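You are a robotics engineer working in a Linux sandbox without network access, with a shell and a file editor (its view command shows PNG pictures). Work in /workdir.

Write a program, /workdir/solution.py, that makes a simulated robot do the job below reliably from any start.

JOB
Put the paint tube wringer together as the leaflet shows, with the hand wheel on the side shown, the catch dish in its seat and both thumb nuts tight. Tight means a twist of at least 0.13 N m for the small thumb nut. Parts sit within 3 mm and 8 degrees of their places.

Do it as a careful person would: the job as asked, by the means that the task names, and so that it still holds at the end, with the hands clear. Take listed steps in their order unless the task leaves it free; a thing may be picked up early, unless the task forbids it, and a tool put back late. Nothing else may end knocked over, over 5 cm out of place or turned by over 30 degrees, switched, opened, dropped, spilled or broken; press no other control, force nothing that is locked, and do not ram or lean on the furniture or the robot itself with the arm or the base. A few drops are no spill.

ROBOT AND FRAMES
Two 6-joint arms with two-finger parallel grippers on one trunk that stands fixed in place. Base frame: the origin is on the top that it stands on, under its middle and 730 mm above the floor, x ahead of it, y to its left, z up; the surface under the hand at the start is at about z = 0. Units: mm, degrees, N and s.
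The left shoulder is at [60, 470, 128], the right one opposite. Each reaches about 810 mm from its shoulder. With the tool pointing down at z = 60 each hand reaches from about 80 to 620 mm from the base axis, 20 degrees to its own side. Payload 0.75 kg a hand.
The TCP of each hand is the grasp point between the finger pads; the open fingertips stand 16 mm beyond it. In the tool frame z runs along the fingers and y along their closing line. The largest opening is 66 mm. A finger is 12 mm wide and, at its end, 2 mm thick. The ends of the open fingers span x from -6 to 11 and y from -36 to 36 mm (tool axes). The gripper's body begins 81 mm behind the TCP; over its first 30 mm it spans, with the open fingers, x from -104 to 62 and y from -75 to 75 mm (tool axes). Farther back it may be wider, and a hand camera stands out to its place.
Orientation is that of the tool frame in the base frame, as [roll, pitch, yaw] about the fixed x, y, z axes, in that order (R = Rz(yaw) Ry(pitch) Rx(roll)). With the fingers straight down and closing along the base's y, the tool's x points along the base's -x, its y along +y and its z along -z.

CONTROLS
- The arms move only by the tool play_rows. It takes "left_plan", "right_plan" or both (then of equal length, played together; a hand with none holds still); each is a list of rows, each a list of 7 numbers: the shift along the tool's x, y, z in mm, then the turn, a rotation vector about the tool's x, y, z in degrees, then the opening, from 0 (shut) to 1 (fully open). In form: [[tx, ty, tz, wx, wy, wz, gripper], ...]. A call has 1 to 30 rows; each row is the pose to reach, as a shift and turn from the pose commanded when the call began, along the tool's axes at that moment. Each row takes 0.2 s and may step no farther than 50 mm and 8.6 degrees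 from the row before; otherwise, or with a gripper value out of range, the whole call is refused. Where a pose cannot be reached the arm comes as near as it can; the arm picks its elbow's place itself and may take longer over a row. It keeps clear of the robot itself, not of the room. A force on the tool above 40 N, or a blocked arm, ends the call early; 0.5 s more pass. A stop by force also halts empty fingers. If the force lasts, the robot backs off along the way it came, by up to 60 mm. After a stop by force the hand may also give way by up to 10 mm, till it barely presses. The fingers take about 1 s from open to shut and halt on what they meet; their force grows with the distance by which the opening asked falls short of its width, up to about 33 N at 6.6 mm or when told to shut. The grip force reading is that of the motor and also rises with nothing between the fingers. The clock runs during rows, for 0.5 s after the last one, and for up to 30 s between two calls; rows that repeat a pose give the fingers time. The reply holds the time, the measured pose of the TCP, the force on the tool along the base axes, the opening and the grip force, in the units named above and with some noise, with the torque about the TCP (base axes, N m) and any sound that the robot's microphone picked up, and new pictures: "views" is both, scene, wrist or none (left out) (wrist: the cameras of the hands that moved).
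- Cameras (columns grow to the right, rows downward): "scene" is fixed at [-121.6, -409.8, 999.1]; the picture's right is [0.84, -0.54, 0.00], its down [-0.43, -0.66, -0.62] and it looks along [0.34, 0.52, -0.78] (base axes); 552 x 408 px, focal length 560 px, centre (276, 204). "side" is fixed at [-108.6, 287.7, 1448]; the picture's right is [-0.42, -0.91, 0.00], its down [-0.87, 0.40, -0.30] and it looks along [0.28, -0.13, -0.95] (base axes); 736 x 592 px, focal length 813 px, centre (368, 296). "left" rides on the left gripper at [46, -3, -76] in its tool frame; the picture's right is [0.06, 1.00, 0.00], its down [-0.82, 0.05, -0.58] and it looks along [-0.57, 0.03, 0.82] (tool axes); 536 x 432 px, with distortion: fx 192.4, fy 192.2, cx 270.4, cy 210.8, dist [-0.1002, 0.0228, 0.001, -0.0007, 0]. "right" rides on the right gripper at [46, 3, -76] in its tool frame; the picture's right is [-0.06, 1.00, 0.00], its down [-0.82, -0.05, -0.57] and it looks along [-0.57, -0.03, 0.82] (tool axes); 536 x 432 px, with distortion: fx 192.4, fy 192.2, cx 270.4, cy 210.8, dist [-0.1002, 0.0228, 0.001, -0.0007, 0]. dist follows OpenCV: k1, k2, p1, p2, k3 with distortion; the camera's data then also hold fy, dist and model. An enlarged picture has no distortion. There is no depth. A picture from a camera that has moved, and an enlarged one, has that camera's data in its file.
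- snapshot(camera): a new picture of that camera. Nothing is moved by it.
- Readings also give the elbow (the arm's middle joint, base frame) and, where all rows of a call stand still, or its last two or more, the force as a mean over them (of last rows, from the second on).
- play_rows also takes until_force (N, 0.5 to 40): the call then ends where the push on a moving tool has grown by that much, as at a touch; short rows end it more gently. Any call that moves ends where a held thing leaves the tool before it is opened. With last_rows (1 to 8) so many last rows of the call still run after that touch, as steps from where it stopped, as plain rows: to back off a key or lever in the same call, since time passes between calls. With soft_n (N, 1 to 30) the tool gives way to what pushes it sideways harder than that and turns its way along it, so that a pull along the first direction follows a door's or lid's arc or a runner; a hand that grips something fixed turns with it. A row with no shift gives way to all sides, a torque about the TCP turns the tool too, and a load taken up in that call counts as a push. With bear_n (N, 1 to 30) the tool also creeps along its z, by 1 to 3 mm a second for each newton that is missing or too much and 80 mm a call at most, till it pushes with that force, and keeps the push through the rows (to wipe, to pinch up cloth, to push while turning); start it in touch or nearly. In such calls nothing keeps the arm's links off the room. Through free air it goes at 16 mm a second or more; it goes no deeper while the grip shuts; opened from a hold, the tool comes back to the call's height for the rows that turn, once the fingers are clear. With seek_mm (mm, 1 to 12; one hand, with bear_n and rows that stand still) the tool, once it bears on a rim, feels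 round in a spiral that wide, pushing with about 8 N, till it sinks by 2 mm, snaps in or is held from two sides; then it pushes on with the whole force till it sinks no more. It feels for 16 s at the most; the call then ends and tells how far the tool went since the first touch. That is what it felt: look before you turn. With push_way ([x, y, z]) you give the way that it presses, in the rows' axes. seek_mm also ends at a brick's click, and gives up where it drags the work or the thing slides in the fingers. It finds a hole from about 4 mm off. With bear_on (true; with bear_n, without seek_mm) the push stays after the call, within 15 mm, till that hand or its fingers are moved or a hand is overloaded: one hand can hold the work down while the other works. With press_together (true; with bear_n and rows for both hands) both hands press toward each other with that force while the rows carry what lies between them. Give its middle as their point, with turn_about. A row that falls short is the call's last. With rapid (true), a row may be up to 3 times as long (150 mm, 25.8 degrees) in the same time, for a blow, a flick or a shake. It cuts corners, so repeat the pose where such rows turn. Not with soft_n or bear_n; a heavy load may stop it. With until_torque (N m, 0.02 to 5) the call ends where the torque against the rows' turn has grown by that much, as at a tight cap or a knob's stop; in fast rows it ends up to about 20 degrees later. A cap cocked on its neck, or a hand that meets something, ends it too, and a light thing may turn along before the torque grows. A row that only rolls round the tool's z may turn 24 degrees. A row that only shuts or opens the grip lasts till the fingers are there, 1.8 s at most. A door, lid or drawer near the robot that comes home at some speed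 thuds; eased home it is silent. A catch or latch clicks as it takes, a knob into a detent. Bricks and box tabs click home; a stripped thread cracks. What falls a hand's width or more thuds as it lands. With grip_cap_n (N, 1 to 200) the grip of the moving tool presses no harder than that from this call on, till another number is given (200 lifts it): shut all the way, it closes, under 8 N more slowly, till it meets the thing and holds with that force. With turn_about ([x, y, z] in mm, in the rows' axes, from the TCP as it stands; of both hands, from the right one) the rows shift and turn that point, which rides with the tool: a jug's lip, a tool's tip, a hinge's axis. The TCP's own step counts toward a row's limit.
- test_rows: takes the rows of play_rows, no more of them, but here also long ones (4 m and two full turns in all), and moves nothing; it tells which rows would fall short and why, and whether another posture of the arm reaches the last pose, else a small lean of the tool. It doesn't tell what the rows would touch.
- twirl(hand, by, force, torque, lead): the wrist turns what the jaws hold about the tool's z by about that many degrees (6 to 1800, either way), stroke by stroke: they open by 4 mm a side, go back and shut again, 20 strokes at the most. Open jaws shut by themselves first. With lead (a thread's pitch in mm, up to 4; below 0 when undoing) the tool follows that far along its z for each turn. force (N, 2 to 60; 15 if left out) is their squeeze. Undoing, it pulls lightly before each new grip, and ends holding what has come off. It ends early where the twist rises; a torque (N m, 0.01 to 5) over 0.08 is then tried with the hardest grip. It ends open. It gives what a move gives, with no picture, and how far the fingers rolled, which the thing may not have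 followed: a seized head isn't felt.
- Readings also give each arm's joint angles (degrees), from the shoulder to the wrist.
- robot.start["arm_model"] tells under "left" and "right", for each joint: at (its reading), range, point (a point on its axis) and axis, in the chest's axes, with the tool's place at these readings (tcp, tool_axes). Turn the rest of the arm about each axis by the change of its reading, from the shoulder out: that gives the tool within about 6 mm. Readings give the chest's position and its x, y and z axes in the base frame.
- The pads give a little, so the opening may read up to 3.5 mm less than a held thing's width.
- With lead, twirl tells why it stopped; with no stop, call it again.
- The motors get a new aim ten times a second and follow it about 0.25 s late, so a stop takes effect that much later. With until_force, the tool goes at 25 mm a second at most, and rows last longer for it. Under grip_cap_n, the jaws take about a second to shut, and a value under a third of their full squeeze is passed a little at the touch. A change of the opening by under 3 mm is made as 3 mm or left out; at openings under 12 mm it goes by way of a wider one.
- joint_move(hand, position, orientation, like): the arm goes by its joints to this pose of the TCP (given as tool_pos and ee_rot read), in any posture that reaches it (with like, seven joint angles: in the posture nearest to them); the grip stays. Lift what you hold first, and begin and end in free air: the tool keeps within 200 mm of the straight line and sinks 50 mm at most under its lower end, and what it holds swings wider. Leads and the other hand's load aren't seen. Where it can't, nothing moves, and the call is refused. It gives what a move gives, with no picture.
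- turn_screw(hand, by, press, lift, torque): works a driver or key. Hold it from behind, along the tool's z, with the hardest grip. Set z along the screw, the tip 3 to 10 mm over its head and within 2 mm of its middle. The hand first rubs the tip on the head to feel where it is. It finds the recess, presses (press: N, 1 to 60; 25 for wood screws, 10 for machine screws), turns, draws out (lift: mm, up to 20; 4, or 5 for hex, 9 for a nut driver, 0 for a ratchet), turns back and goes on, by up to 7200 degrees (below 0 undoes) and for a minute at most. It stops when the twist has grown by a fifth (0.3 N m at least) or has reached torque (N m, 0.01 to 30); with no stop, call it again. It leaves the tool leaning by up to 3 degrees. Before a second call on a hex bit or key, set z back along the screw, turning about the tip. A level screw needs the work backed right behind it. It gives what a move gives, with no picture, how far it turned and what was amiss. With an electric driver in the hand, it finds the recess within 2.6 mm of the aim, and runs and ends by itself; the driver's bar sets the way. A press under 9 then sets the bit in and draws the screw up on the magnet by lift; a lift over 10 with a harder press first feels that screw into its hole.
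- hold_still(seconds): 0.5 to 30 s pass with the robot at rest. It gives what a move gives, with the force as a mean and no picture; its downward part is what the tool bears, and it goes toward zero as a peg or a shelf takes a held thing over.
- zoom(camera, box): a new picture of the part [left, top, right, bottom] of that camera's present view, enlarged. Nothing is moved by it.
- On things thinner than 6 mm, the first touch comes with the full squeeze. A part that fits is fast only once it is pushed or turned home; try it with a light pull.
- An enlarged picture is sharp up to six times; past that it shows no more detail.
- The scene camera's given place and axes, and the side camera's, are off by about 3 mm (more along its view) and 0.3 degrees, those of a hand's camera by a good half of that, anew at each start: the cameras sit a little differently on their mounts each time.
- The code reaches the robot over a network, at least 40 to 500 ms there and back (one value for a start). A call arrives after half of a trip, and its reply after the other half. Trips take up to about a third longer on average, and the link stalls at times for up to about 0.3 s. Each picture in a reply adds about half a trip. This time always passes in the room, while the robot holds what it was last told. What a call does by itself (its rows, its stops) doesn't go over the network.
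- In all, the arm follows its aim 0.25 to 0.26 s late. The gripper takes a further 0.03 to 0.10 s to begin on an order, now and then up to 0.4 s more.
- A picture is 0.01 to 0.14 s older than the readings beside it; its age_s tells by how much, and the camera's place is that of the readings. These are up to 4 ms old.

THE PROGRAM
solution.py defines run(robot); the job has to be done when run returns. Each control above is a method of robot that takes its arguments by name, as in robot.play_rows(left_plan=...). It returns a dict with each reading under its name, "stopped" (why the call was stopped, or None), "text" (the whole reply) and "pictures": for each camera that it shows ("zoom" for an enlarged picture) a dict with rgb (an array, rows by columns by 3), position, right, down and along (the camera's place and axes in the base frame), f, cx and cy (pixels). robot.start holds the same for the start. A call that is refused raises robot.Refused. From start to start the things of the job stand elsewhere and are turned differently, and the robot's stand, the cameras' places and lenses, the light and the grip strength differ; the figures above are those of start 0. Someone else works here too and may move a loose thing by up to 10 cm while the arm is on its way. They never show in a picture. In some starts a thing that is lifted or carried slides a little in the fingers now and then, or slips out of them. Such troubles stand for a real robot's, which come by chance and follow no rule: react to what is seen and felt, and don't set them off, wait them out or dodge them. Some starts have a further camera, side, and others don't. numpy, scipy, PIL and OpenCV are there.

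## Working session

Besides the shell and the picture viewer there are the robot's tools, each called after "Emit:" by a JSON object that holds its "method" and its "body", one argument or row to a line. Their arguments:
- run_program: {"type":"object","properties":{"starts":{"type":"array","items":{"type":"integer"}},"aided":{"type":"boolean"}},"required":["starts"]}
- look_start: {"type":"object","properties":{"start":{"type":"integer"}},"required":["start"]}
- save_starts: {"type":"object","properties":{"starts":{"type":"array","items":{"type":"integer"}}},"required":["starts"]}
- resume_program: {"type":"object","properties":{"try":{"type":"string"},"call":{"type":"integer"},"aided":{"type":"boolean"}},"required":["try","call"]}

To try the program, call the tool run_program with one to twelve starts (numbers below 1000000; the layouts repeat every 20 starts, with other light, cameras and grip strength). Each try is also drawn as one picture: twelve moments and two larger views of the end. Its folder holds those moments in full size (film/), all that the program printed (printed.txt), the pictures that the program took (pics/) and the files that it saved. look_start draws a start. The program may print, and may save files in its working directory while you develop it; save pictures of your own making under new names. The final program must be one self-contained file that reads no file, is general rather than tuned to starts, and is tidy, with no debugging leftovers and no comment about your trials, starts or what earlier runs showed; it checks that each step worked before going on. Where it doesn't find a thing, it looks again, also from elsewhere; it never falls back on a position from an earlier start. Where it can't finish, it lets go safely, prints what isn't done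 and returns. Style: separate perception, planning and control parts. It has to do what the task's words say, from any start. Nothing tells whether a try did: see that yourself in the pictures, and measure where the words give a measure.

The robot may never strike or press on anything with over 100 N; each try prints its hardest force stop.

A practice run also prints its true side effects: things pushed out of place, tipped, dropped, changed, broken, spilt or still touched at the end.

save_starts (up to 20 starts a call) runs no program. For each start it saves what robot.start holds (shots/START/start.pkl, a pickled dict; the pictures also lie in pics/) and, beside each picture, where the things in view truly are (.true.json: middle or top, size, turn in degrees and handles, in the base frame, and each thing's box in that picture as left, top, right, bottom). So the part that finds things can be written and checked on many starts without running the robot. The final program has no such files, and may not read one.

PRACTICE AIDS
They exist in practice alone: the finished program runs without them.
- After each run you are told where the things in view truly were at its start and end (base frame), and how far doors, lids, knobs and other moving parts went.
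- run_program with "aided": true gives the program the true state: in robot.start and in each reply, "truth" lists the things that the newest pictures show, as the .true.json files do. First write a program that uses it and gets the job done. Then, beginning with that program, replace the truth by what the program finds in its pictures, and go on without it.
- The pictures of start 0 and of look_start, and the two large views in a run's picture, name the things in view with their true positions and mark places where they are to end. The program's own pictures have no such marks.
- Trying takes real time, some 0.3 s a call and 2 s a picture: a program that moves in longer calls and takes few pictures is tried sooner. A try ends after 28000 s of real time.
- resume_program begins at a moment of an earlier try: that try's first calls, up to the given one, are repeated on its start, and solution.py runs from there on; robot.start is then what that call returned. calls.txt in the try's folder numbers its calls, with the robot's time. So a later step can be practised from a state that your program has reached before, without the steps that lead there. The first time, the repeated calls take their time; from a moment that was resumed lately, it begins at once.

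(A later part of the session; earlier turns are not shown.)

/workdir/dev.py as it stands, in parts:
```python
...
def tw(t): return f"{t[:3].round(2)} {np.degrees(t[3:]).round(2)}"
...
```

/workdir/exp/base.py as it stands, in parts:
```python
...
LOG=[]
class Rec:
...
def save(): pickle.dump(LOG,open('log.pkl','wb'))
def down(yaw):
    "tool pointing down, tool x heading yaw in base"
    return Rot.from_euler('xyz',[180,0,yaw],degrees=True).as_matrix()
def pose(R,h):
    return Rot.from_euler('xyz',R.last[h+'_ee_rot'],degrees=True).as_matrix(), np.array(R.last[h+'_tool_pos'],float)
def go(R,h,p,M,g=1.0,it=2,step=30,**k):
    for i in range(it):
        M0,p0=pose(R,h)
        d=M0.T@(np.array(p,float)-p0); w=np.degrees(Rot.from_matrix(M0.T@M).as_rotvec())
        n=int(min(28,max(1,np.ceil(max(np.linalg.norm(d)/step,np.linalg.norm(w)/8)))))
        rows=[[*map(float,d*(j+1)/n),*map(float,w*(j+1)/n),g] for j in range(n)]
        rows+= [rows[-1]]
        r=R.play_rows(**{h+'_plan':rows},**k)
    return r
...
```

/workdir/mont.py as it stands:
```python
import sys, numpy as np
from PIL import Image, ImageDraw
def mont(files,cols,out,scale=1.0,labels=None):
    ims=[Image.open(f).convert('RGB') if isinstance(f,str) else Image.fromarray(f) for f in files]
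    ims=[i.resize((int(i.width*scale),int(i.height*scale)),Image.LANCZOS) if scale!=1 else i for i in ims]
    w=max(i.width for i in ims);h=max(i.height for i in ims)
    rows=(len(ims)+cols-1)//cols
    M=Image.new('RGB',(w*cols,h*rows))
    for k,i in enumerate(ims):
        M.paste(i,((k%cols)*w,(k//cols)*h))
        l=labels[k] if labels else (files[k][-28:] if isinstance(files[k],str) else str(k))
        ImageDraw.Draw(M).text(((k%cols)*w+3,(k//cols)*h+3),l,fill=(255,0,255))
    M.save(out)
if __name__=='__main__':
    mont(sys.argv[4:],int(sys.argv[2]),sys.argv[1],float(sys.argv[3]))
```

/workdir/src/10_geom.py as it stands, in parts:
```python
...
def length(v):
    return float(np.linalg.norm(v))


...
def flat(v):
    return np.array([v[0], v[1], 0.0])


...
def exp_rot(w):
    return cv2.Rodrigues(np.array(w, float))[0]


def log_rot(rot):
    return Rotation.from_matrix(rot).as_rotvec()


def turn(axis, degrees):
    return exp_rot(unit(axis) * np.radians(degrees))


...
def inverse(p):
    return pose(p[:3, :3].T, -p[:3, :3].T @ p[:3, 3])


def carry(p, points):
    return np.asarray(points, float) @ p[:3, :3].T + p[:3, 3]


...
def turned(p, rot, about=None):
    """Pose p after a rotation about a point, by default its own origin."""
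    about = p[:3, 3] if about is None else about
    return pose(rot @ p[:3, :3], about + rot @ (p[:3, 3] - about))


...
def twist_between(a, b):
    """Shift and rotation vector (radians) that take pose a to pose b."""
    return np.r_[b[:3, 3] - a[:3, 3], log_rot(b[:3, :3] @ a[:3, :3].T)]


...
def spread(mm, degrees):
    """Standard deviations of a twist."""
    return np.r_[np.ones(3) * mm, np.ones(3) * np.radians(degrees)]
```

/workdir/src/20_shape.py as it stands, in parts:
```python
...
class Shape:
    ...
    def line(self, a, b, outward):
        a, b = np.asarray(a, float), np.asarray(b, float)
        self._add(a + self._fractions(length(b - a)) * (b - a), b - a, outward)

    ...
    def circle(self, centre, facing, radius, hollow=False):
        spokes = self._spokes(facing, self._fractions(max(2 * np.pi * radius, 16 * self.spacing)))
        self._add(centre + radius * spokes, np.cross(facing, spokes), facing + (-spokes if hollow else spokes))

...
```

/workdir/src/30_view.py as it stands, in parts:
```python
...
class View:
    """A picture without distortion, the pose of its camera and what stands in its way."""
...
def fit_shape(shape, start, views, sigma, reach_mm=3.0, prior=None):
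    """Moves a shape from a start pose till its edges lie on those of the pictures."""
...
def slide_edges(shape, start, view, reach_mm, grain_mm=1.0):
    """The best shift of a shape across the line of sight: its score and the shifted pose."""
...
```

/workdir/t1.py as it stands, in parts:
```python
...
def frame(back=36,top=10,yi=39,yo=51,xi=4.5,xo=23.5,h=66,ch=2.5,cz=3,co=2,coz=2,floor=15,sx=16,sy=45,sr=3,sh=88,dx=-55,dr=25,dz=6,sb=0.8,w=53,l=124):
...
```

View /workdir/v/a.png

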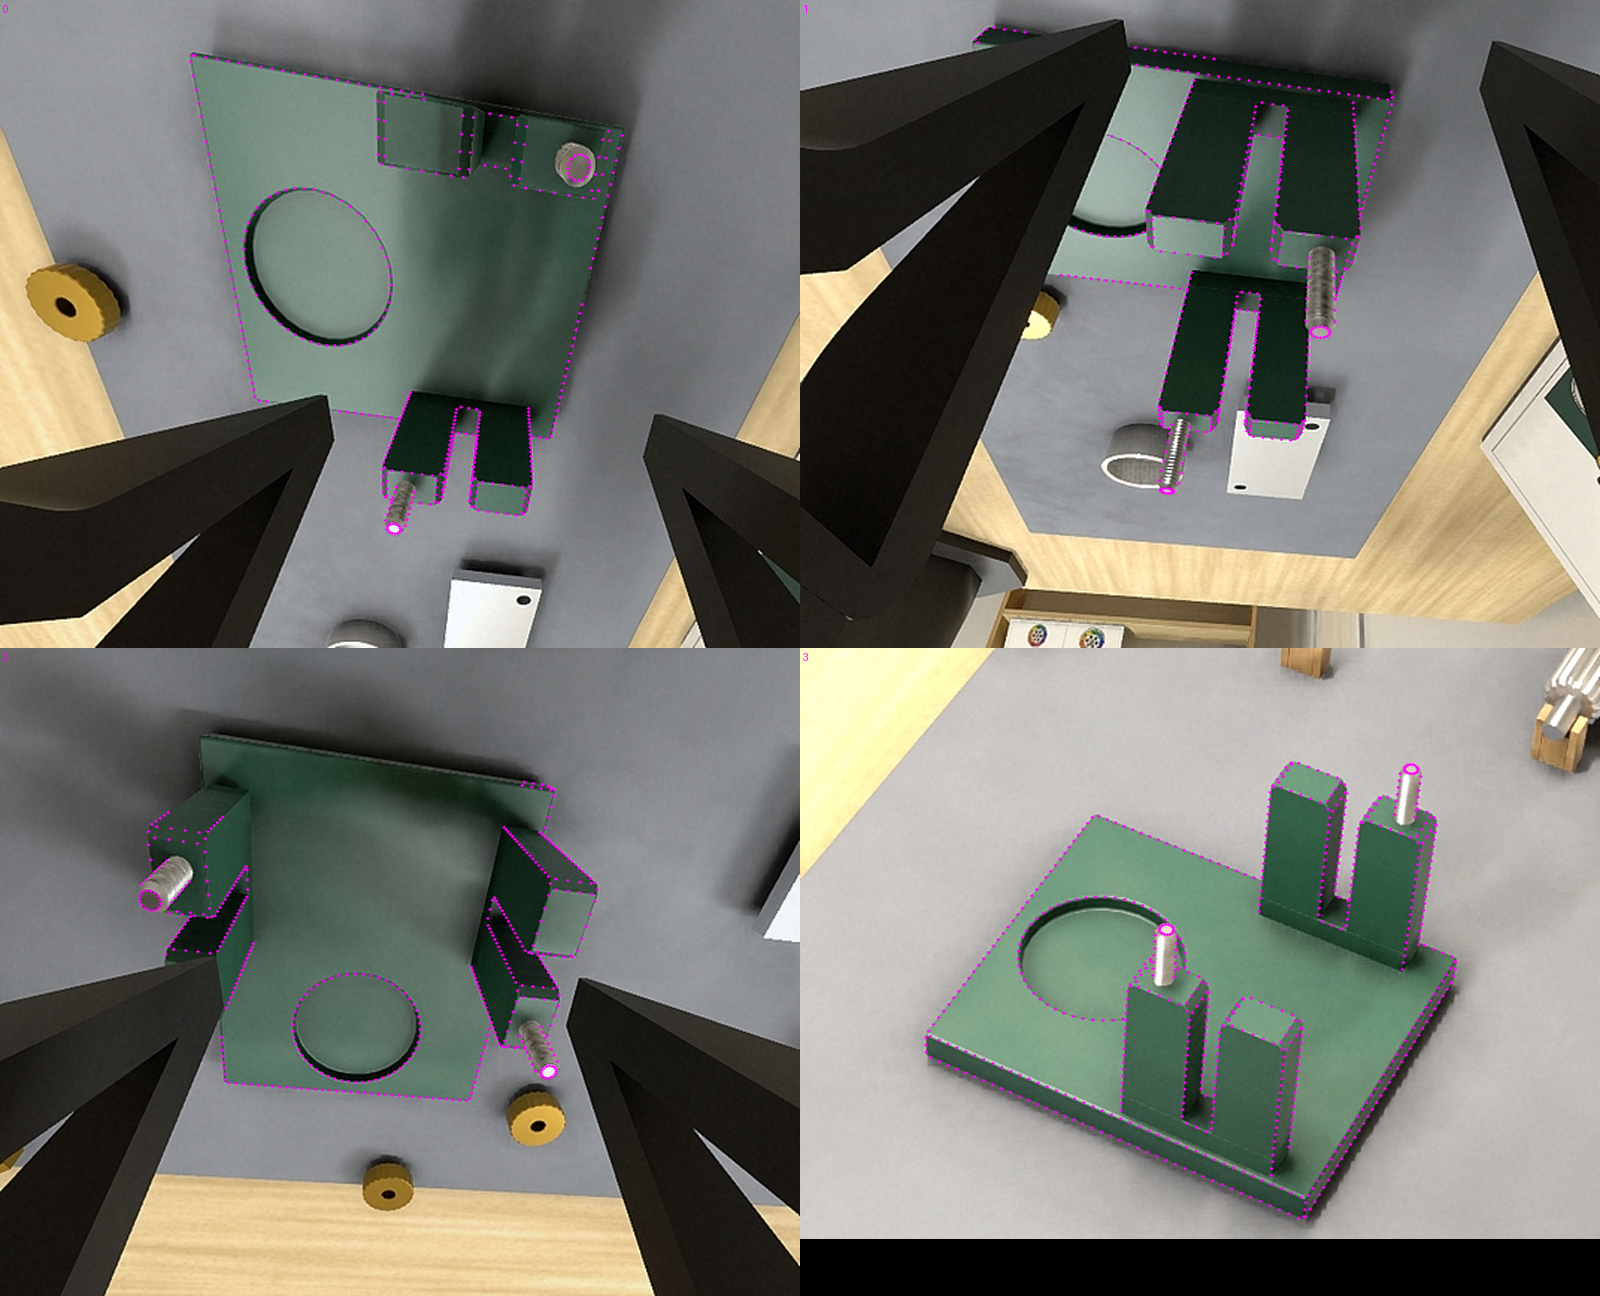

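```bash
cd /workdir; cat > src/50_kin.py <<'E'

# ======================================================================================
# Control
# ======================================================================================

class Kinematics:
    """A six-joint arm with a ball wrist: waist, shoulder, elbow, forearm roll, wrist bend, tool roll."""

    def __init__(self, model, chest):
        points = np.array(model["point"], float)
        self.shoulder = points[1] + np.round(chest)
        self.upper = length(points[3] - points[1])
        self.fore = length(points[5] - points[3])
        self.hand = length(np.array(model["tcp"]) - points[5])
        self.roll_limit = np.radians(model["range"][6][1] - 3)
        self.bend_limit = np.radians(model["range"][5][1] - 3)

    def chain(self, q):
        """The joints' points and axes, and the tool's pose."""
        rot, at, points, axes = np.eye(3), self.shoulder, [], []
        for angle, axis, link in zip(q, (Z, Y, Y, Z, Y, Z), (0, self.upper, self.fore, 0, self.hand, 0)):
            points.append(at)
            axes.append(rot @ axis)
            rot = rot @ exp_rot(axis * angle)
            at = at + link * rot[:, 2]
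        return np.array(points), np.array(axes), pose(rot, at)

    def tool(self, q):
        return self.chain(q)[2]

    def jacobian(self, q):
        points, axes, tool = self.chain(q)
        return np.hstack([np.cross(axes, tool[:3, 3] - points), axes]).T

    def wrist(self, tool):
        return tool[:3, 3] - self.hand * tool[:3, 2]

    def spare_reach(self, tool):
        return self.upper + self.fore - length(self.wrist(tool) - self.shoulder)

    def joints(self, tool):
        """Joint angles for a tool pose, with the elbow up."""
        out = self.wrist(tool) - self.shoulder
        waist = np.arctan2(out[1], out[0])
        elbow = np.arccos(np.clip((out @ out - self.upper ** 2 - self.fore ** 2) / (2 * self.upper * self.fore), -1, 1))
        shoulder = (np.arctan2(length(out[:2]), out[2])
                    - np.arctan2(self.fore * np.sin(elbow), self.upper + self.fore * np.cos(elbow)))
        rest = (exp_rot(Z * waist) @ exp_rot(Y * (shoulder + elbow))).T @ tool[:3, :3]
        return np.array([waist, shoulder, elbow, np.arctan2(rest[1, 2], rest[0, 2]),
                         np.arccos(np.clip(rest[2, 2], -1, 1)), np.arctan2(rest[2, 1], -rest[2, 0])])

    def reaches(self, tool, spare=4.0):
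        q = self.joints(tool)
        return self.spare_reach(tool) >= spare and abs(q[5]) <= self.roll_limit and q[4] <= self.bend_limit

E
cat > exp/e3.py <<'E'
class A:
    def __init__(s,R,h):
        s.R=R;s.h=h;s.k=Kinematics(R.r.start['arm_model'][h],R.r.start['chest position'])
    def read(s): return pose(*xpose(s.R,s.h))
    def jm(s,T):
        r=s.R.joint_move(hand=s.h,position=[float(x) for x in T[:3,3]],orientation=[float(x) for x in Rotation.from_matrix(T[:3,:3]).as_euler('xyz',degrees=True)]); s.cmd=T; LOG[-1][1]['cmd']=T
    def play(s,Ts,g=1,tag=None,**k):
        rows=[]
        for T in Ts:
            D=inverse(s.cmd)@T; rows.append([*map(float,D[:3,3]),*map(float,np.degrees(log_rot(D[:3,:3]))),g])
        r=s.R.play_rows(**{s.h+'_plan':rows},**k); s.cmd=Ts[-1]; LOG[-1][1]['cmd']=s.cmd; LOG[-1][1]['tag']=tag; LOG[-1][1]['h']=s.h
        return r
def run(robot):
    R=Rec(robot)
    go(R,'right',[300,-450,250],down(180))
    a=A(R,'left')
    T0=pose(down(90),[360,105,150])
    a.jm(T0); q0=a.k.joints(T0)
    for j in range(6):
        for d in list(np.arange(0.15,1.3,0.15))+list(np.arange(1.05,-1.3,-0.15))+list(np.arange(-1.05,0.01,0.15)):
            q=q0.copy(); q[j]+=np.radians(d); a.play([a.k.tool(q)],tag=f'j{j}')
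    q=q0+np.radians([2,2,2,2,2,2]); a.play([a.k.tool(q)],tag='big'); a.play([T0],tag='big')
    for i in range(8): a.play([T0]*5,tag='creep')
    rng=np.random.default_rng(0)
    for i in range(12):
        q=q0+np.radians(rng.uniform(-1,1,6)); amp=np.radians([1,1,1,1,1,1])*0.8
        a.play([a.k.tool(q+amp*(1-k/20)*[1,1,-1,-1][k%4]) for k in range(21)],tag='dither')
    save()
E
sed -i 's/def pose(R,h)/def xpose(R,h)/; s/M0,p0=pose(/M0,p0=xpose(/' exp/base.py
cat src/00* src/10* src/50* exp/base.py exp/e3.py > solution.py
```

```text
(no output)
```

Emit:
{"method": "run_program", "body": {
  "starts": [0,2]
}}

```text
start 0: the program ran to its end; ended at 286 s after 217 calls; force stops 0; side effects: none; picture: runs/006_start0/film.png
truly, at the start (base frame, mm): hand wheel roller middle [236.0, 350.0, 22.0], turned -164.0 degrees; plain roller middle [385.0, 310.0, 30.0], turned -90.0 degrees; bearing block middle [377.0, 485.0, 22.0], turned -106.0 degrees; bearing block middle [225.0, 265.0, 22.0], turned 30.0 degrees; bridge bar middle [385.0, -90.0, 26.0], turned -90.0 degrees; catch dish middle [309.0, -123.0, 21.0], turned -127.0 degrees; small thumb nut middle [262.0, 18.0, 19.0], turned -175.0 degrees; small thumb nut middle [210.0, 81.0, 19.0], turned -129.0 degrees; wringer frame middle [334.0, 105.0, 56.0], turned -90.0 degrees; tube wringer board middle [340.0, 105.0, 15.0], turned -90.0 degrees
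truly, at the end (base frame, mm): hand wheel roller middle [236.0, 350.0, 22.0], turned -164.0 degrees; plain roller middle [385.0, 310.0, 30.0], turned -90.0 degrees; bearing block middle [377.0, 485.0, 22.0], turned -106.0 degrees; bearing block middle [225.0, 265.0, 22.0], turned 30.0 degrees; bridge bar middle [385.0, -90.0, 26.0], turned -90.0 degrees; catch dish middle [309.0, -123.0, 21.0], turned -127.0 degrees; small thumb nut middle [262.0, 18.0, 19.0], turned -175.0 degrees; small thumb nut middle [210.0, 81.0, 19.0], turned -129.0 degrees; wringer frame middle [334.0, 105.0, 56.0], turned -90.0 degrees; tube wringer board middle [340.0, 105.0, 15.0], turned -90.0 degrees; tube wringer leaflet middle [612.0, 107.0, 133.0], turned -90.0 degrees

start 2: the program ran to its end; ended at 241 s after 217 calls; force stops 0; side effects: none; picture: runs/006_start2/film.png
truly, at the start (base frame, mm): hand wheel roller middle [187.0, 90.0, 19.0], turned 30.0 degrees; plain roller middle [384.0, 310.0, 30.0], turned -90.0 degrees; bearing block middle [454.0, 345.0, 22.0], turned -179.0 degrees; bearing block middle [204.0, 274.0, 22.0], turned 154.0 degrees; bridge bar middle [385.0, -90.0, 26.0], turned -90.0 degrees; catch dish middle [271.0, -170.0, 21.0], turned 157.0 degrees; small thumb nut middle [202.0, -31.0, 19.0], turned -5.0 degrees; small thumb nut middle [260.0, -301.0, 19.0], turned -101.0 degrees; wringer frame middle [334.0, 105.0, 56.0], turned -90.0 degrees; tube wringer board middle [340.0, 105.0, 15.0], turned -90.0 degrees; tube wringer leaflet middle [606.0, 68.0, 133.0], turned -89.0 degrees
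truly, at the end (base frame, mm): hand wheel roller middle [187.0, 90.0, 19.0], turned 30.0 degrees; plain roller middle [384.0, 310.0, 30.0], turned -90.0 degrees; bearing block middle [454.0, 345.0, 22.0], turned -179.0 degrees; bearing block middle [204.0, 274.0, 22.0], turned 154.0 degrees; bridge bar middle [385.0, -90.0, 26.0], turned -90.0 degrees; catch dish middle [271.0, -170.0, 21.0], turned 157.0 degrees; small thumb nut middle [202.0, -31.0, 19.0], turned -5.0 degrees; small thumb nut middle [260.0, -301.0, 19.0], turned -101.0 degrees; wringer frame middle [334.0, 105.0, 56.0], turned -90.0 degrees; tube wringer board middle [340.0, 105.0, 15.0], turned -90.0 degrees; tube wringer leaflet middle [606.0, 68.0, 133.0], turned -89.0 degrees
```

```bash
cd /workdir; ls runs; python3 -c "import matplotlib" ; cat > plot.py <<'E'
import numpy as np, cv2
COL=[(220,0,0),(0,140,0),(0,0,230),(200,120,0),(160,0,160),(0,150,150),(0,0,0),(120,120,120)]
def plot(series,title='',W=480,H=330,line=True):
    im=np.full((H,W,3),255,np.uint8)
    xs=np.concatenate([np.asarray(s[0],float) for s in series]); ys=np.concatenate([np.asarray(s[1],float) for s in series])
    x0,x1,y0,y1=xs.min(),xs.max()+1e-9,ys.min(),ys.max()+1e-9
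    f=lambda x,y:(int(40+(x-x0)/(x1-x0)*(W-50)),int(H-20-(y-y0)/(y1-y0)*(H-40)))
    def ticks(a,b):
        st=10**np.floor(np.log10((b-a)/2)); st*= 1 if (b-a)/st<8 else 2 if (b-a)/st<16 else 5
        return np.arange(np.ceil(a/st)*st,b,st)
    for t in ticks(x0,x1): cv2.line(im,f(t,y0),f(t,y1),(225,)*3); cv2.putText(im,f'{round(t,4):g}',(f(t,y0)[0]-10,H-5),0,0.35,(0,0,0))
    for t in ticks(y0,y1): cv2.line(im,f(x0,t),f(x1,t),(225,)*3); cv2.putText(im,f'{round(t,4):g}',(2,f(x0,t)[1]+3),0,0.35,(0,0,0))
    for k,(x,y) in enumerate(series):
        P=[f(a,b) for a,b in zip(x,y)]
        for p in P: cv2.circle(im,p,2,COL[k%8],-1)
        if line: cv2.polylines(im,[np.array(P)],False,COL[k%8],1,cv2.LINE_AA)
    cv2.putText(im,title,(50,13),0,0.45,(0,0,0)); return im
E
cat > t2.py <<'E'
from dev import *
from plot import plot
ims=[[] for _ in range(12)]
for D in sorted(glob.glob('runs/*'))[-2:]:
    L=pickle.load(open(D+'/log.pkl','rb')); s=L[0][2]; k=Kinematics(s['arm_model']['left'],s['chest position']); print(k.upper,k.fore,k.hand)
    rec={}
    for n,kw,r in L:
        if 'cmd' not in kw: continue
        T=pose(Rotation.from_euler('xyz',r['left_ee_rot'],degrees=True).as_matrix(),r['left_tool_pos']); q=k.joints(T); qc=k.joints(kw['cmd'])
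        tau=k.jacobian(q).T@np.r_[np.array(r['left_force'])/1000,r['left_wrist_torque']]
        rec.setdefault(kw.get('tag'),[]).append((np.degrees(qc),np.degrees(q),tau))
        if kw.get('tag') in (None,'creep','big','dither'): print(kw.get('tag'),np.degrees(qc-q),tau,(T-kw['cmd'])[:3,3])
    for j in range(6):
        a=np.array(rec[f'j{j}']); c=a[-1,0,j]
        ims[j].append((a[:,0,j]-c,a[:,1,j]-c)); ims[6+j].append((a[:,0,j]-a[:,1,j],a[:,2,j]))
mont([plot(s,f'j{i%6} '+('q vs cmd' if i<6 else 'tau vs err'),400,300) for i,s in enumerate(ims)],3,'v/a.png')
E
python3 t2.py
```

```text
003_start0
004_start1
005_start0
006_start0
006_start2
305.87955145775925 299.99964999979585 199.7340732073524
None [-0.15 -0.51 -0.97  0.06 -0.37  0.55] [ 0.14  1.15  3.76 -0.04  2.53 -0.12] [-2.4  4.6 -9.1]
big [ 0.26 -0.51  0.34  0.   -0.06  0.53] [ 0.13 -1.55 -1.35 -0.12 -0.35 -0.15] [-0.75 -2.34 -2.44]
big [-0.18 -1.88 -1.04 -0.15 -0.22 -0.52] [0.19 2.25 1.68 0.21 0.24 0.09] [ -1.4   4.9 -20.7]
creep [-0.13 -1.8  -1.02 -0.1  -0.1  -0.48] [0.8  2.23 1.37 0.48 0.01 0.14] [ -1.6   4.1 -20. ]
creep [-0.12 -1.73 -0.96 -0.11 -0.09 -0.48] [ 0.17  2.04  0.96  0.22 -0.23  0.12] [ -1.4   3.9 -19.1]
creep [-0.1  -1.63 -1.02 -0.12  0.01 -0.35] [ 0.12  1.87  0.9   0.18 -0.18  0.16] [ -1.5   3.7 -18.6]
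creep [-0.11 -1.69 -0.83 -0.12 -0.12 -0.37] [ 0.21  1.41  0.67  0.18 -0.15  0.13] [ -1.2   3.5 -18.1]
creep [-0.09 -1.6  -0.87 -0.13 -0.03 -0.35] [ 0.43  0.92 -0.06  0.32 -0.48  0.12] [ -1.2   3.3 -17.6]
creep [-0.09 -1.57 -0.79 -0.06 -0.05 -0.36] [-0.17  1.22  0.32  0.09 -0.31  0.12] [ -1.2   3.  -17. ]
creep [-0.06 -1.54 -0.76 -0.14 -0.05 -0.32] [ 0.    1.41  0.28  0.13 -0.48  0.14] [ -1.1   2.9 -16.6]
creep [-0.06 -1.54 -0.69 -0.08 -0.05 -0.33] [ 0.26  0.94  0.07  0.27 -0.4   0.14] [ -1.1   2.5 -16.2]
dither [-0.1  -1.03 -0.36 -0.07  0.15 -0.04] [ 0.22 -0.21 -1.58  0.17 -1.13  0.03] [  0.56   1.05 -10.43]
dither [-0.02 -1.1  -0.42 -0.03 -0.04  0.1 ] [ 0.28  0.72  0.72  0.11  0.3  -0.02] [ -0.86   1.41 -11.12]
dither [ 0.07 -1.07 -0.22 -0.13 -0.18 -0.1 ] [ 0.16 -0.71 -1.51  0.   -0.82 -0.07] [-0.84  0.74 -9.88]
dither [ 0.06 -1.14 -0.42 -0.16 -0.21 -0.1 ] [ 0.02  0.02  0.   -0.02  0.07  0.02] [ -1.17   1.55 -11.63]
dither [-0.04 -1.03 -0.65 -0.15  0.09 -0.12] [ 0.29  0.3   0.07  0.16 -0.02  0.  ] [ -0.7    2.21 -11.71]
dither [-0.05 -1.24 -0.69  0.04  0.06 -0.16] [ 0.45  0.29  0.06  0.11 -0.03 -0.02] [ -1.15   1.75 -13.87]
dither [ 0.12 -1.34 -0.68 -0.06  0.29  0.01] [ 0.02 -0.3  -2.43  0.11 -1.74 -0.08] [ -1.74   0.93 -14.44]
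dither [ 0.11 -0.98 -0.78 -0.08 -0.05  0.06] [-0.12  0.99  2.12 -0.09  1.15  0.02] [ -2.36   1.91 -12.15]
dither [-0.06 -1.   -0.63  0.06 -0.16  0.09] [-0.52  0.59  1.29 -0.29  0.8   0.03] [ -1.69   2.53 -11.24]
dither [-0.04 -1.2  -0.67 -0.    0.11  0.06] [ 0.12  0.9   0.04 -0.02 -0.39 -0.02] [ -0.94   1.64 -13.43]
dither [ 0.03 -1.15 -0.45 -0.14 -0.11  0.09] [0.17 0.46 0.27 0.07 0.01 0.04] [ -0.86   1.41 -11.93]
dither [-0.14 -1.19 -0.63 -0.08  0.12 -0.14] [-0.07  0.48 -0.56 -0.04 -0.77  0.08] [ -0.13   2.42 -13.03]
305.8438980918207 299.9892831419149 199.73925503015175
None [-0.39 -0.4  -1.04  0.09 -0.04  0.41] [ 0.13  1.19  3.83  0.08  2.56 -0.1 ] [-0.5  5.1 -8.7]
big [ 0.22 -0.4   0.02  0.16  0.02  0.59] [ 0.04 -1.51 -1.38 -0.08 -0.36 -0.08] [-1.65 -1.64 -3.14]
big [-0.2  -2.08 -0.53  0.07 -0.43 -0.27] [ 0.14  2.05  0.5   0.12 -0.58  0.11] [ -1.    3.4 -19.8]
creep [-0.16 -1.86 -0.58  0.02 -0.04 -0.23] [ 0.23  0.94 -0.87  0.09 -1.12  0.08] [ -0.4   2.4 -18.3]
creep [-0.15 -1.87 -0.49  0.02 -0.12 -0.22] [ 0.69  1.34 -0.52  0.3  -1.06  0.1 ] [ -0.4   2.3 -17.9]
creep [-0.14 -1.78 -0.55  0.01 -0.01 -0.22] [ 0.52  0.9  -0.75  0.2  -1.02  0.06] [ -0.3   2.2 -17.5]
creep [-0.14 -1.79 -0.47  0.01 -0.09 -0.21] [-0.08  1.02 -0.6  -0.03 -0.98  0.11] [ -0.3   2.1 -17.1]
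creep [-0.16 -1.73 -0.54  0.07  0.   -0.25] [-0.01  0.7  -0.84 -0.01 -1.    0.08] [ -0.3   2.1 -17. ]
creep [-0.12 -1.68 -0.53 -0.01  0.02 -0.2 ] [ 0.69  0.5  -0.94  0.24 -0.96  0.08] [ -0.3   2.  -16.6]
creep [-0.07 -1.68 -0.43 -0.   -0.1  -0.15] [ 0.36  0.65 -1.03  0.15 -1.14  0.08] [ -0.6   1.7 -16. ]
creep [-0.07 -1.68 -0.36 -0.   -0.16 -0.14] [-0.18  0.53 -1.04 -0.07 -1.08  0.1 ] [ -0.6   1.6 -15.7]
dither [-0.11 -1.44 -0.35 -0.07 -0.38 -0.24] [0.16 1.34 2.53 0.14 1.28 0.01] [ -0.44   2.35 -13.72]
dither [ 0.07 -1.23 -0.39 -0.14 -0.23  0.01] [ 0.27  0.5   0.19  0.13 -0.02  0.09] [ -1.46   1.61 -12.02]
dither [ 0.03 -1.24 -0.64 -0.07 -0.15 -0.04] [0.36 1.   0.96 0.11 0.25 0.05] [ -1.74   2.04 -13.38]
dither [-0.07 -1.11 -0.64 -0.07 -0.22  0.06] [-0.38  1.42  2.94 -0.12  1.71  0.05] [ -1.17   2.75 -12.53]
dither [ 0.04 -1.36 -0.72  0.09  0.29  0.05] [ 0.14  0.43 -0.71  0.01 -0.8  -0.04] [ -1.6    0.91 -14.71]
dither [ 0.1  -1.22 -0.65 -0.03  0.06 -0.01] [-0.51  0.69 -0.14 -0.18 -0.38 -0.12] [ -1.75   1.05 -13.47]
dither [-0.06 -1.21 -0.68 -0.02 -0.27 -0.05] [-0.18  0.88  0.77  0.03  0.23  0.  ] [ -1.94   3.23 -13.24]
dither [ 0.07 -1.13 -0.46 -0.11  0.07  0.13] [-0.08  0.34 -0.16  0.02 -0.31  0.04] [ -0.96   0.81 -11.75]
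dither [ 0.09 -1.22 -0.48  0.09  0.28  0.02] [ 0.07  0.31 -1.13  0.03 -1.03 -0.14] [ -1.39   0.03 -12.44]
dither [-0.06 -1.3  -0.65  0.03 -0.09  0.04] [-0.14  1.53  1.9  -0.1   0.71  0.02] [ -1.24   2.14 -14.13]
dither [ 0.03 -1.24 -0.54  0.02 -0.06  0.18] [ 0.05  0.97  1.79  0.07  1.04 -0.07] [ -1.36   1.21 -13.13]
dither [-0.08 -1.11 -0.66  0.06  0.09 -0.1 ] [ 0.01 -0.04 -0.39  0.09 -0.29 -0.03] [ -1.03   2.02 -12.53]Traceback (most recent call last):
  File "<string>", line 1, in <module>
    import matplotlib
ModuleNotFoundError: No module named 'matplotlib'
```

View /workdir/v/a.png

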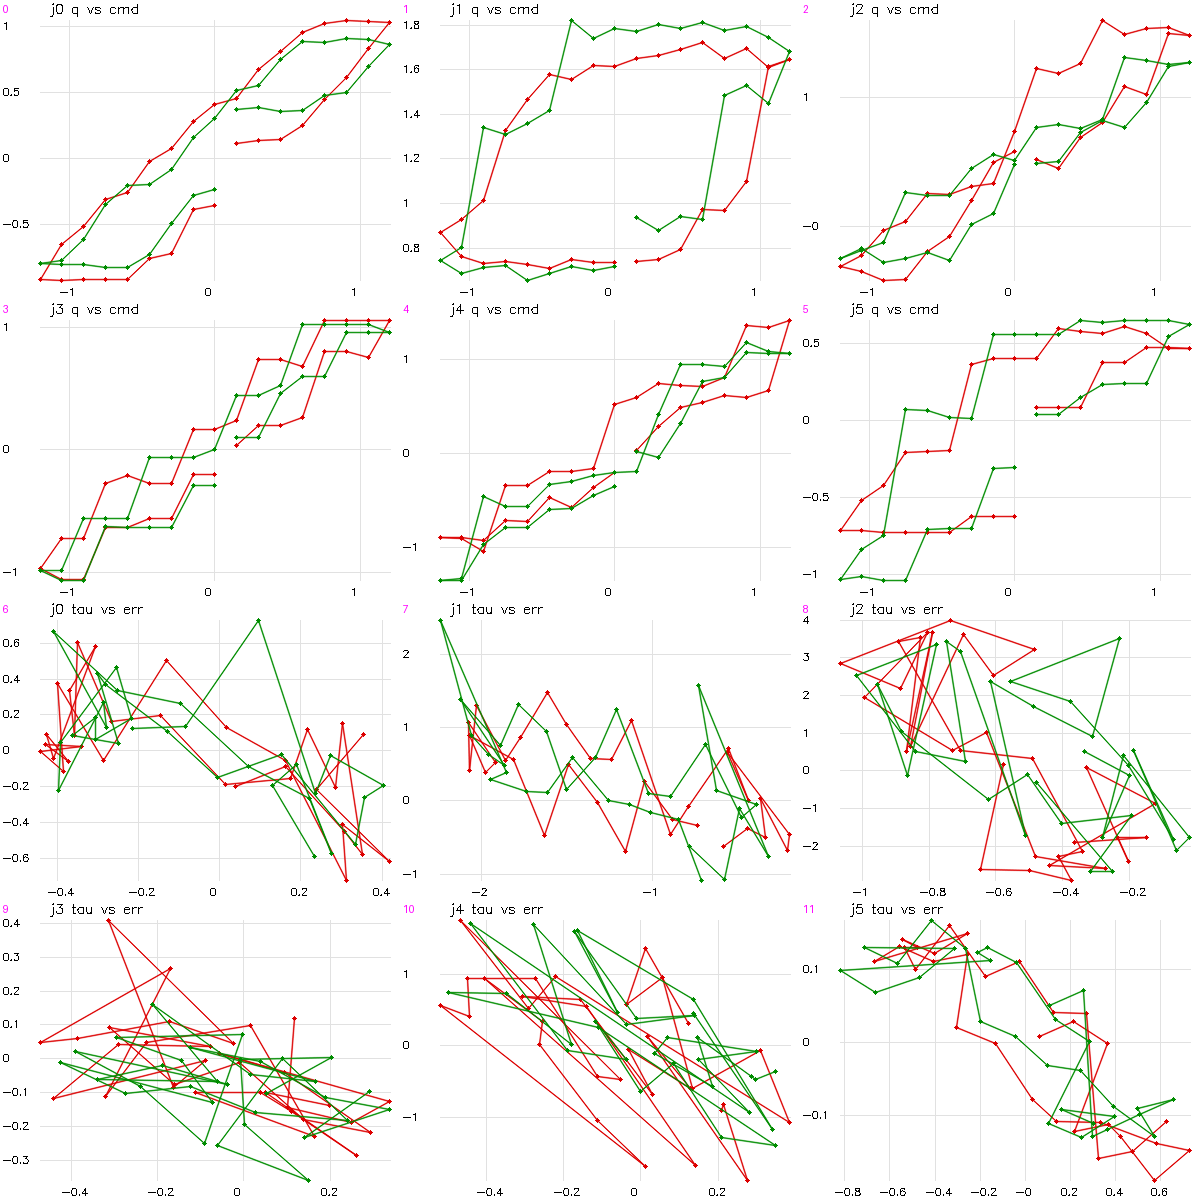

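```bash
cd /workdir; sed -n '1,/^def run/p' exp/e3.py | head -n -1 > exp/arm.py; cat > exp/e4.py <<'E'
def path(a,T,**k):
    q0=a.k.joints(a.cmd); q1=a.k.joints(T); n=2
    while True:
        Ts=[a.k.tool(q0+(q1-q0)*i/n) for i in range(n+1)]
        g=np.array([gap(x,y) for x,y in zip(Ts,Ts[1:])]).max(0)
        if g[0]<35 and g[1]<8: break
        n+=1
    Ts=Ts[1:]
    while Ts: a.play(Ts[:30],**k); Ts=Ts[30:]
def run(robot):
    R=Rec(robot)
    F=np.array([t for t in robot.start['truth'] if 'frame' in t['name']][0]['centre'])
    rng=np.random.default_rng(1)
    arms={h:A(R,h) for h in ('left','right')}
    for h,s in (('left',1),('right',-1)): arms[h].jm(pose(down(180),[330,s*430,240]))
    for h,s in (('left',1),('right',-1)):
        a=arms[h]; cnt=0
        cam=inverse(pose(Rotation.from_euler('xyz',robot.start[h+'_ee_rot'],degrees=True).as_matrix(),robot.start[h+'_tool_pos']))@View(robot.start['pictures'][h]).pose
        while cnt<18:
            p=np.array([rng.uniform(170,430),s*rng.uniform(-60,420),rng.uniform(150,230)])
            T=pose(exp_rot(np.radians([*rng.uniform(-15,15,2),0])*(cnt%2))@down(rng.uniform(0,360)),p)
            if not a.k.reaches(T,15) or length(flat(a.k.wrist(T)-a.k.shoulder))<190 or abs(a.k.joints(T)[5])>2.85 or a.k.joints(T)[4]>2.05: continue
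            l=carry(inverse(T@cam),F); u,v=270+192*l[0]/l[2],211+192*l[1]/l[2]
            if l[2]<50 or not ((150<u<390 and 60<v<140) or (250<u<290 and 60<v<350)): continue
            cnt+=1; q=a.k.joints(T); sg=rng.choice([-1,1],6)
            for w in (1,-1):
                path(a,a.k.tool(q-w*sg*np.radians([1.5,2.2,1.5,1.5,1.5,2])))
                a.play([T]*4,tag='post'); LOG[-1][1]['sg']=w*sg
                hh=max(40,192*85/l[2]+20); ww=hh*536/432
                R.zoom(camera=h,box=[int(max(0,u-ww)),int(max(0,v-hh)),int(min(536,u+ww)),int(min(432,v+hh))])
        path(a,pose(down(180),[330,s*430,240]))
    a=arms['left']; T0=pose(down(90),[360,105,170]); path(a,T0); q0=a.k.joints(T0)
    for j in (3,4):
        for d in list(np.arange(0.1,0.85,0.1))+list(np.arange(0.7,-0.85,-0.1))+list(np.arange(-0.7,0.01,0.1)):
            q=q0.copy(); q[j]+=np.radians(d); qq=q.copy(); qq[1]+=np.radians(0.6)
            a.play([a.k.tool(qq),a.k.tool(q),a.k.tool(q)],tag=f'j{j}')
    save()
E
cat src/00* src/10* src/30* src/50* exp/base.py exp/arm.py exp/e4.py > solution.py
```

```text
(no output)
```

Emit:
{"method": "run_program", "body": {
  "starts": [3,9],
  "aided": true
}}

```text
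start 3: the program ran to its end; ended at 354 s after 285 calls; force stops 0; side effects: none; picture: runs/007_start3/film.png
truly, at the start (base frame, mm): hand wheel roller middle [249.0, 304.0, 25.0], turned -151.0 degrees; plain roller middle [385.0, 260.0, 30.0], turned -90.0 degrees; bearing block middle [423.0, 395.0, 22.0], turned -92.0 degrees; bearing block middle [209.0, 119.0, 22.0], turned -11.0 degrees; bridge bar middle [385.0, -140.0, 26.0], turned -90.0 degrees; catch dish middle [220.0, -180.0, 21.0], turned -165.0 degrees; small thumb nut middle [216.0, -259.0, 19.0], turned 157.0 degrees; small thumb nut middle [306.0, -216.0, 19.0], turned -151.0 degrees; wringer frame middle [334.0, 55.0, 56.0], turned -90.0 degrees; tube wringer board middle [340.0, 55.0, 15.0], turned -90.0 degrees; tube wringer leaflet middle [598.0, 39.0, 133.0], turned -91.0 degrees
truly, at the end (base frame, mm): hand wheel roller middle [249.0, 304.0, 25.0], turned -151.0 degrees; plain roller middle [385.0, 260.0, 30.0], turned -90.0 degrees; bearing block middle [423.0, 395.0, 22.0], turned -92.0 degrees; bearing block middle [209.0, 119.0, 22.0], turned -11.0 degrees; bridge bar middle [385.0, -140.0, 26.0], turned -90.0 degrees; catch dish middle [220.0, -180.0, 21.0], turned -165.0 degrees; small thumb nut middle [216.0, -259.0, 19.0], turned 157.0 degrees; small thumb nut middle [306.0, -216.0, 19.0], turned -151.0 degrees; wringer frame middle [334.0, 55.0, 56.0], turned -90.0 degrees; tube wringer board middle [340.0, 55.0, 15.0], turned -90.0 degrees; tube wringer leaflet middle [598.0, 39.0, 133.0], turned -91.0 degrees

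start 9: the program ran to its end; ended at 379 s after 285 calls; force stops 0; side effects: none; picture: runs/007_start9/film.png
truly, at the start (base frame, mm): hand wheel roller middle [208.0, 138.0, 23.0], turned 39.0 degrees; plain roller middle [385.0, 210.0, 30.0], turned -90.0 degrees; bearing block middle [470.0, 290.0, 22.0], turned -136.0 degrees; bearing block middle [328.0, 255.0, 22.0], turned -17.0 degrees; bridge bar middle [385.0, -190.0, 26.0], turned -90.0 degrees; catch dish middle [271.0, -146.0, 21.0], turned 38.0 degrees; small thumb nut middle [330.0, -319.0, 19.0], turned -105.0 degrees; small thumb nut middle [272.0, -277.0, 19.0], turned 165.0 degrees; wringer frame middle [334.0, 5.0, 56.0], turned -90.0 degrees; tube wringer board middle [340.0, 5.0, 15.0], turned -90.0 degrees; tube wringer leaflet middle [618.0, 16.0, 133.0], turned -90.0 degrees
truly, at the end (base frame, mm): hand wheel roller middle [208.0, 138.0, 23.0], turned 39.0 degrees; plain roller middle [385.0, 210.0, 30.0], turned -90.0 degrees; bearing block middle [470.0, 290.0, 22.0], turned -136.0 degrees; bearing block middle [328.0, 255.0, 22.0], turned -17.0 degrees; bridge bar middle [385.0, -190.0, 26.0], turned -90.0 degrees; catch dish middle [271.0, -146.0, 21.0], turned 38.0 degrees; small thumb nut middle [330.0, -319.0, 19.0], turned -105.0 degrees; small thumb nut middle [272.0, -277.0, 19.0], turned 165.0 degrees; wringer frame middle [334.0, 5.0, 56.0], turned -90.0 degrees; tube wringer board middle [340.0, 5.0, 15.0], turned -90.0 degrees; tube wringer leaflet middle [618.0, 16.0, 133.0], turned -90.0 degrees
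```

```bash
cd /workdir; cat > t3.py <<'E'
from dev import *
from plot import plot
from t1 import frame
S=frame(back=35.8,top=9.7,yi=39.15,yo=50.9,xi=4.6,xo=23.9,h=66,ch=1.9,cz=3.1,co=1.8,coz=2.2,floor=17.8,sx=16,sy=45,sr=2.95,sh=86.1,dx=-57.2,dr=25.2,sb=1,w=52.7,l=123.6)
ims=[[],[]]; out=[]
for D in sorted(glob.glob('runs/007*')):
    L=pickle.load(open(D+'/log.pkl','rb')); s=L[0][2]
    K={h:Kinematics(s['arm_model'][h],s['chest position']) for h in ('left','right')}
    F=pose(None,np.array([t for t in s['truth'] if 'frame' in t['name']][0]['centre'])+[26,0,-44])
    rec={}
    for i,(n,kw,r) in enumerate(L):
        if not kw.get('tag'): continue
        h=kw['h'];k=K[h]
        T=pose(Rotation.from_euler('xyz',r[h+'_ee_rot'],degrees=True).as_matrix(),r[h+'_tool_pos']); q=k.joints(T); qc=k.joints(kw['cmd'])
        rec.setdefault(kw['tag'],[]).append((np.degrees(qc),np.degrees(q)))
        if kw['tag']=='post':
            v=View(L[i+1][2]['pictures']['zoom'])
            v.mask=cv2.dilate(cv2.morphologyEx(((v.rgb.max(2)<70)&(v.rgb[...,1].astype(int)-v.rgb[...,0]<4)).astype(np.uint8),cv2.MORPH_OPEN,np.ones((9,9))),np.ones((9,9)))>0
            best=Fit(F)
            for a in [-6,-3,0,3,6]:
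                sc,p=slide_edges(S,turned(F,turn(Z,a)),v,40,1.5)
                f=fit_shape(S,p,[v],spread(8,3),5); f=fit_shape(S,f.pose,[v],spread(8,3),3); f=fit_shape(S,f.pose,[v],spread(8,3),1)
                if f.support>best.support: best=f
            true=F@inverse(best.pose)@v.pose
            out.append(dict(D=D,h=h,q=q,qc=qc,sg=kw['sg'],T=T,cam=v.pose,true=true,sup=best.support,n=best.count,info=best.information,fit=best.pose,F=F,am=s['arm_model'][h]))
    for j in (3,4):
        a=np.array(rec[f'j{j}']); c=a[-1,0,j]; ims[j-3].append((a[:,0,j]-c,a[:,1,j]-c))
pickle.dump(out,open('cal.pkl','wb'))
print(np.array([o['sup'] for o in out]))
P=[plot(s,'kick',400,300) for s in ims]
for j in range(6):
    ser=[]
    for D in sorted(set(o['D'] for o in out)):
        for h in ('left','right'):
            O=[o for o in out if o['D']==D and o['h']==h]
            def load(q):
                p,a,T=K[h].chain(q); return np.cross(T[:3,3]*0.4+p[4]*0.6-p[j],-Z)@a[j] if j not in(0,5) else np.degrees(q[j])
            ser.append(([load(o['q']) for o in O],[np.degrees(o['qc']-o['q'])[j] for o in O]))
    P.append(plot(ser,f'err j{j} vs load',400,300,False))
mont(P,4,'v/a.png')
for o in out[:12]: print(o['h'],np.degrees(o['q']).round(0),o['sg'],tw(twist_between(o['cam'],o['true'])))
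E
python3 t3.py
```

```text
[0.84 0.83 0.84 0.84 0.86 0.86 0.88 0.87 0.8  0.8  0.86 0.83 0.83 0.85 0.86 0.85 0.88 0.88 0.87 0.88 0.82 0.82 0.83 0.81 0.85 0.84 0.82 0.82 0.85 0.85 0.83 0.83 0.86
 0.84 0.86 0.85 0.86 0.87 0.87 0.86 0.85 0.88 0.83 0.8  0.8  0.8  0.86 0.83 0.79 0.81 0.85 0.86 0.9  0.88 0.8  0.8  0.86 0.85 0.86 0.88 0.88 0.86 0.79 0.79 0.87 0.87
 0.82 0.82 0.85 0.88 0.85 0.85 0.79 0.79 0.86 0.87 0.86 0.85 0.88 0.87 0.87 0.85 0.85 0.85 0.89 0.88 0.89 0.88 0.84 0.86 0.9  0.9  0.85 0.83 0.88 0.89 0.86 0.85 0.91
 0.91 0.86 0.85 0.82 0.86 0.84 0.85 0.83 0.86 0.85 0.85 0.83 0.83 0.87 0.87 0.84 0.86 0.86 0.87 0.81 0.8  0.86 0.84 0.75 0.75 0.83 0.85 0.84 0.85 0.8  0.79 0.83 0.83
 0.84 0.82 0.86 0.85 0.84 0.83 0.82 0.84 0.84 0.83 0.85 0.85]
left [ -56.   39.   44.   -0.   99. -148.] [-1 -1  1  1 -1  1] [-3.18  1.33 -1.38] [-3.79  1.51 -1.04]
left [ -57.   38.   44.    0.   99. -148.] [ 1  1 -1 -1  1 -1] [-3.12  0.98 -1.53] [-3.67  1.6  -1.14]
left [-73.  19.  81.  11.  83. -36.] [ 1 -1  1 -1  1 -1] [-5.68 -0.39 -6.05] [-2.69  2.59 -0.4 ]
left [-72.  18.  82.  11.  84. -37.] [-1  1 -1  1 -1  1] [-6.02 -0.34 -6.1 ] [-2.7   2.57 -0.37]
left [-34.  21.  71.   0.  90.  76.] [ 1  1 -1 -1 -1 -1] [-2.62  0.87 -8.3 ] [-4.06  0.37 -0.51]
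left [-34.  22.  70.   0.  90.  75.] [-1 -1  1  1  1  1] [-2.25  0.89 -7.95] [-4.06  0.37 -0.51]
left [-57.   7.  96.   1.  63.  20.] [-1 -1  1 -1  1  1] [-5.39 -1.86 -5.9 ] [-3.25  1.22  0.14]
left [-58.   6.  97.   1.  64.  21.] [ 1  1 -1  1 -1 -1] [-5.45 -1.75 -6.04] [-3.25  1.27  0.13]
left [-56.  41.  49.   0.  93. -87.] [-1 -1 -1 -1  1 -1] [-3.12  1.42 -1.71] [-3.93  1.44 -0.77]
left [-57.  39.  49.   0.  92. -88.] [ 1  1  1  1 -1  1] [-2.81  1.05 -1.98] [-3.71  1.46 -0.88]
left [-45.  17.  81. -12.  84.  37.] [ 1  1 -1  1  1 -1] [-4.42 -1.63 -5.96] [-3.95  0.62  0.3 ]
left [-44.  18.  80. -12.  84.  37.] [-1 -1  1 -1 -1  1] [-4.24 -1.37 -5.93] [-4.02  0.55  0.37]
```

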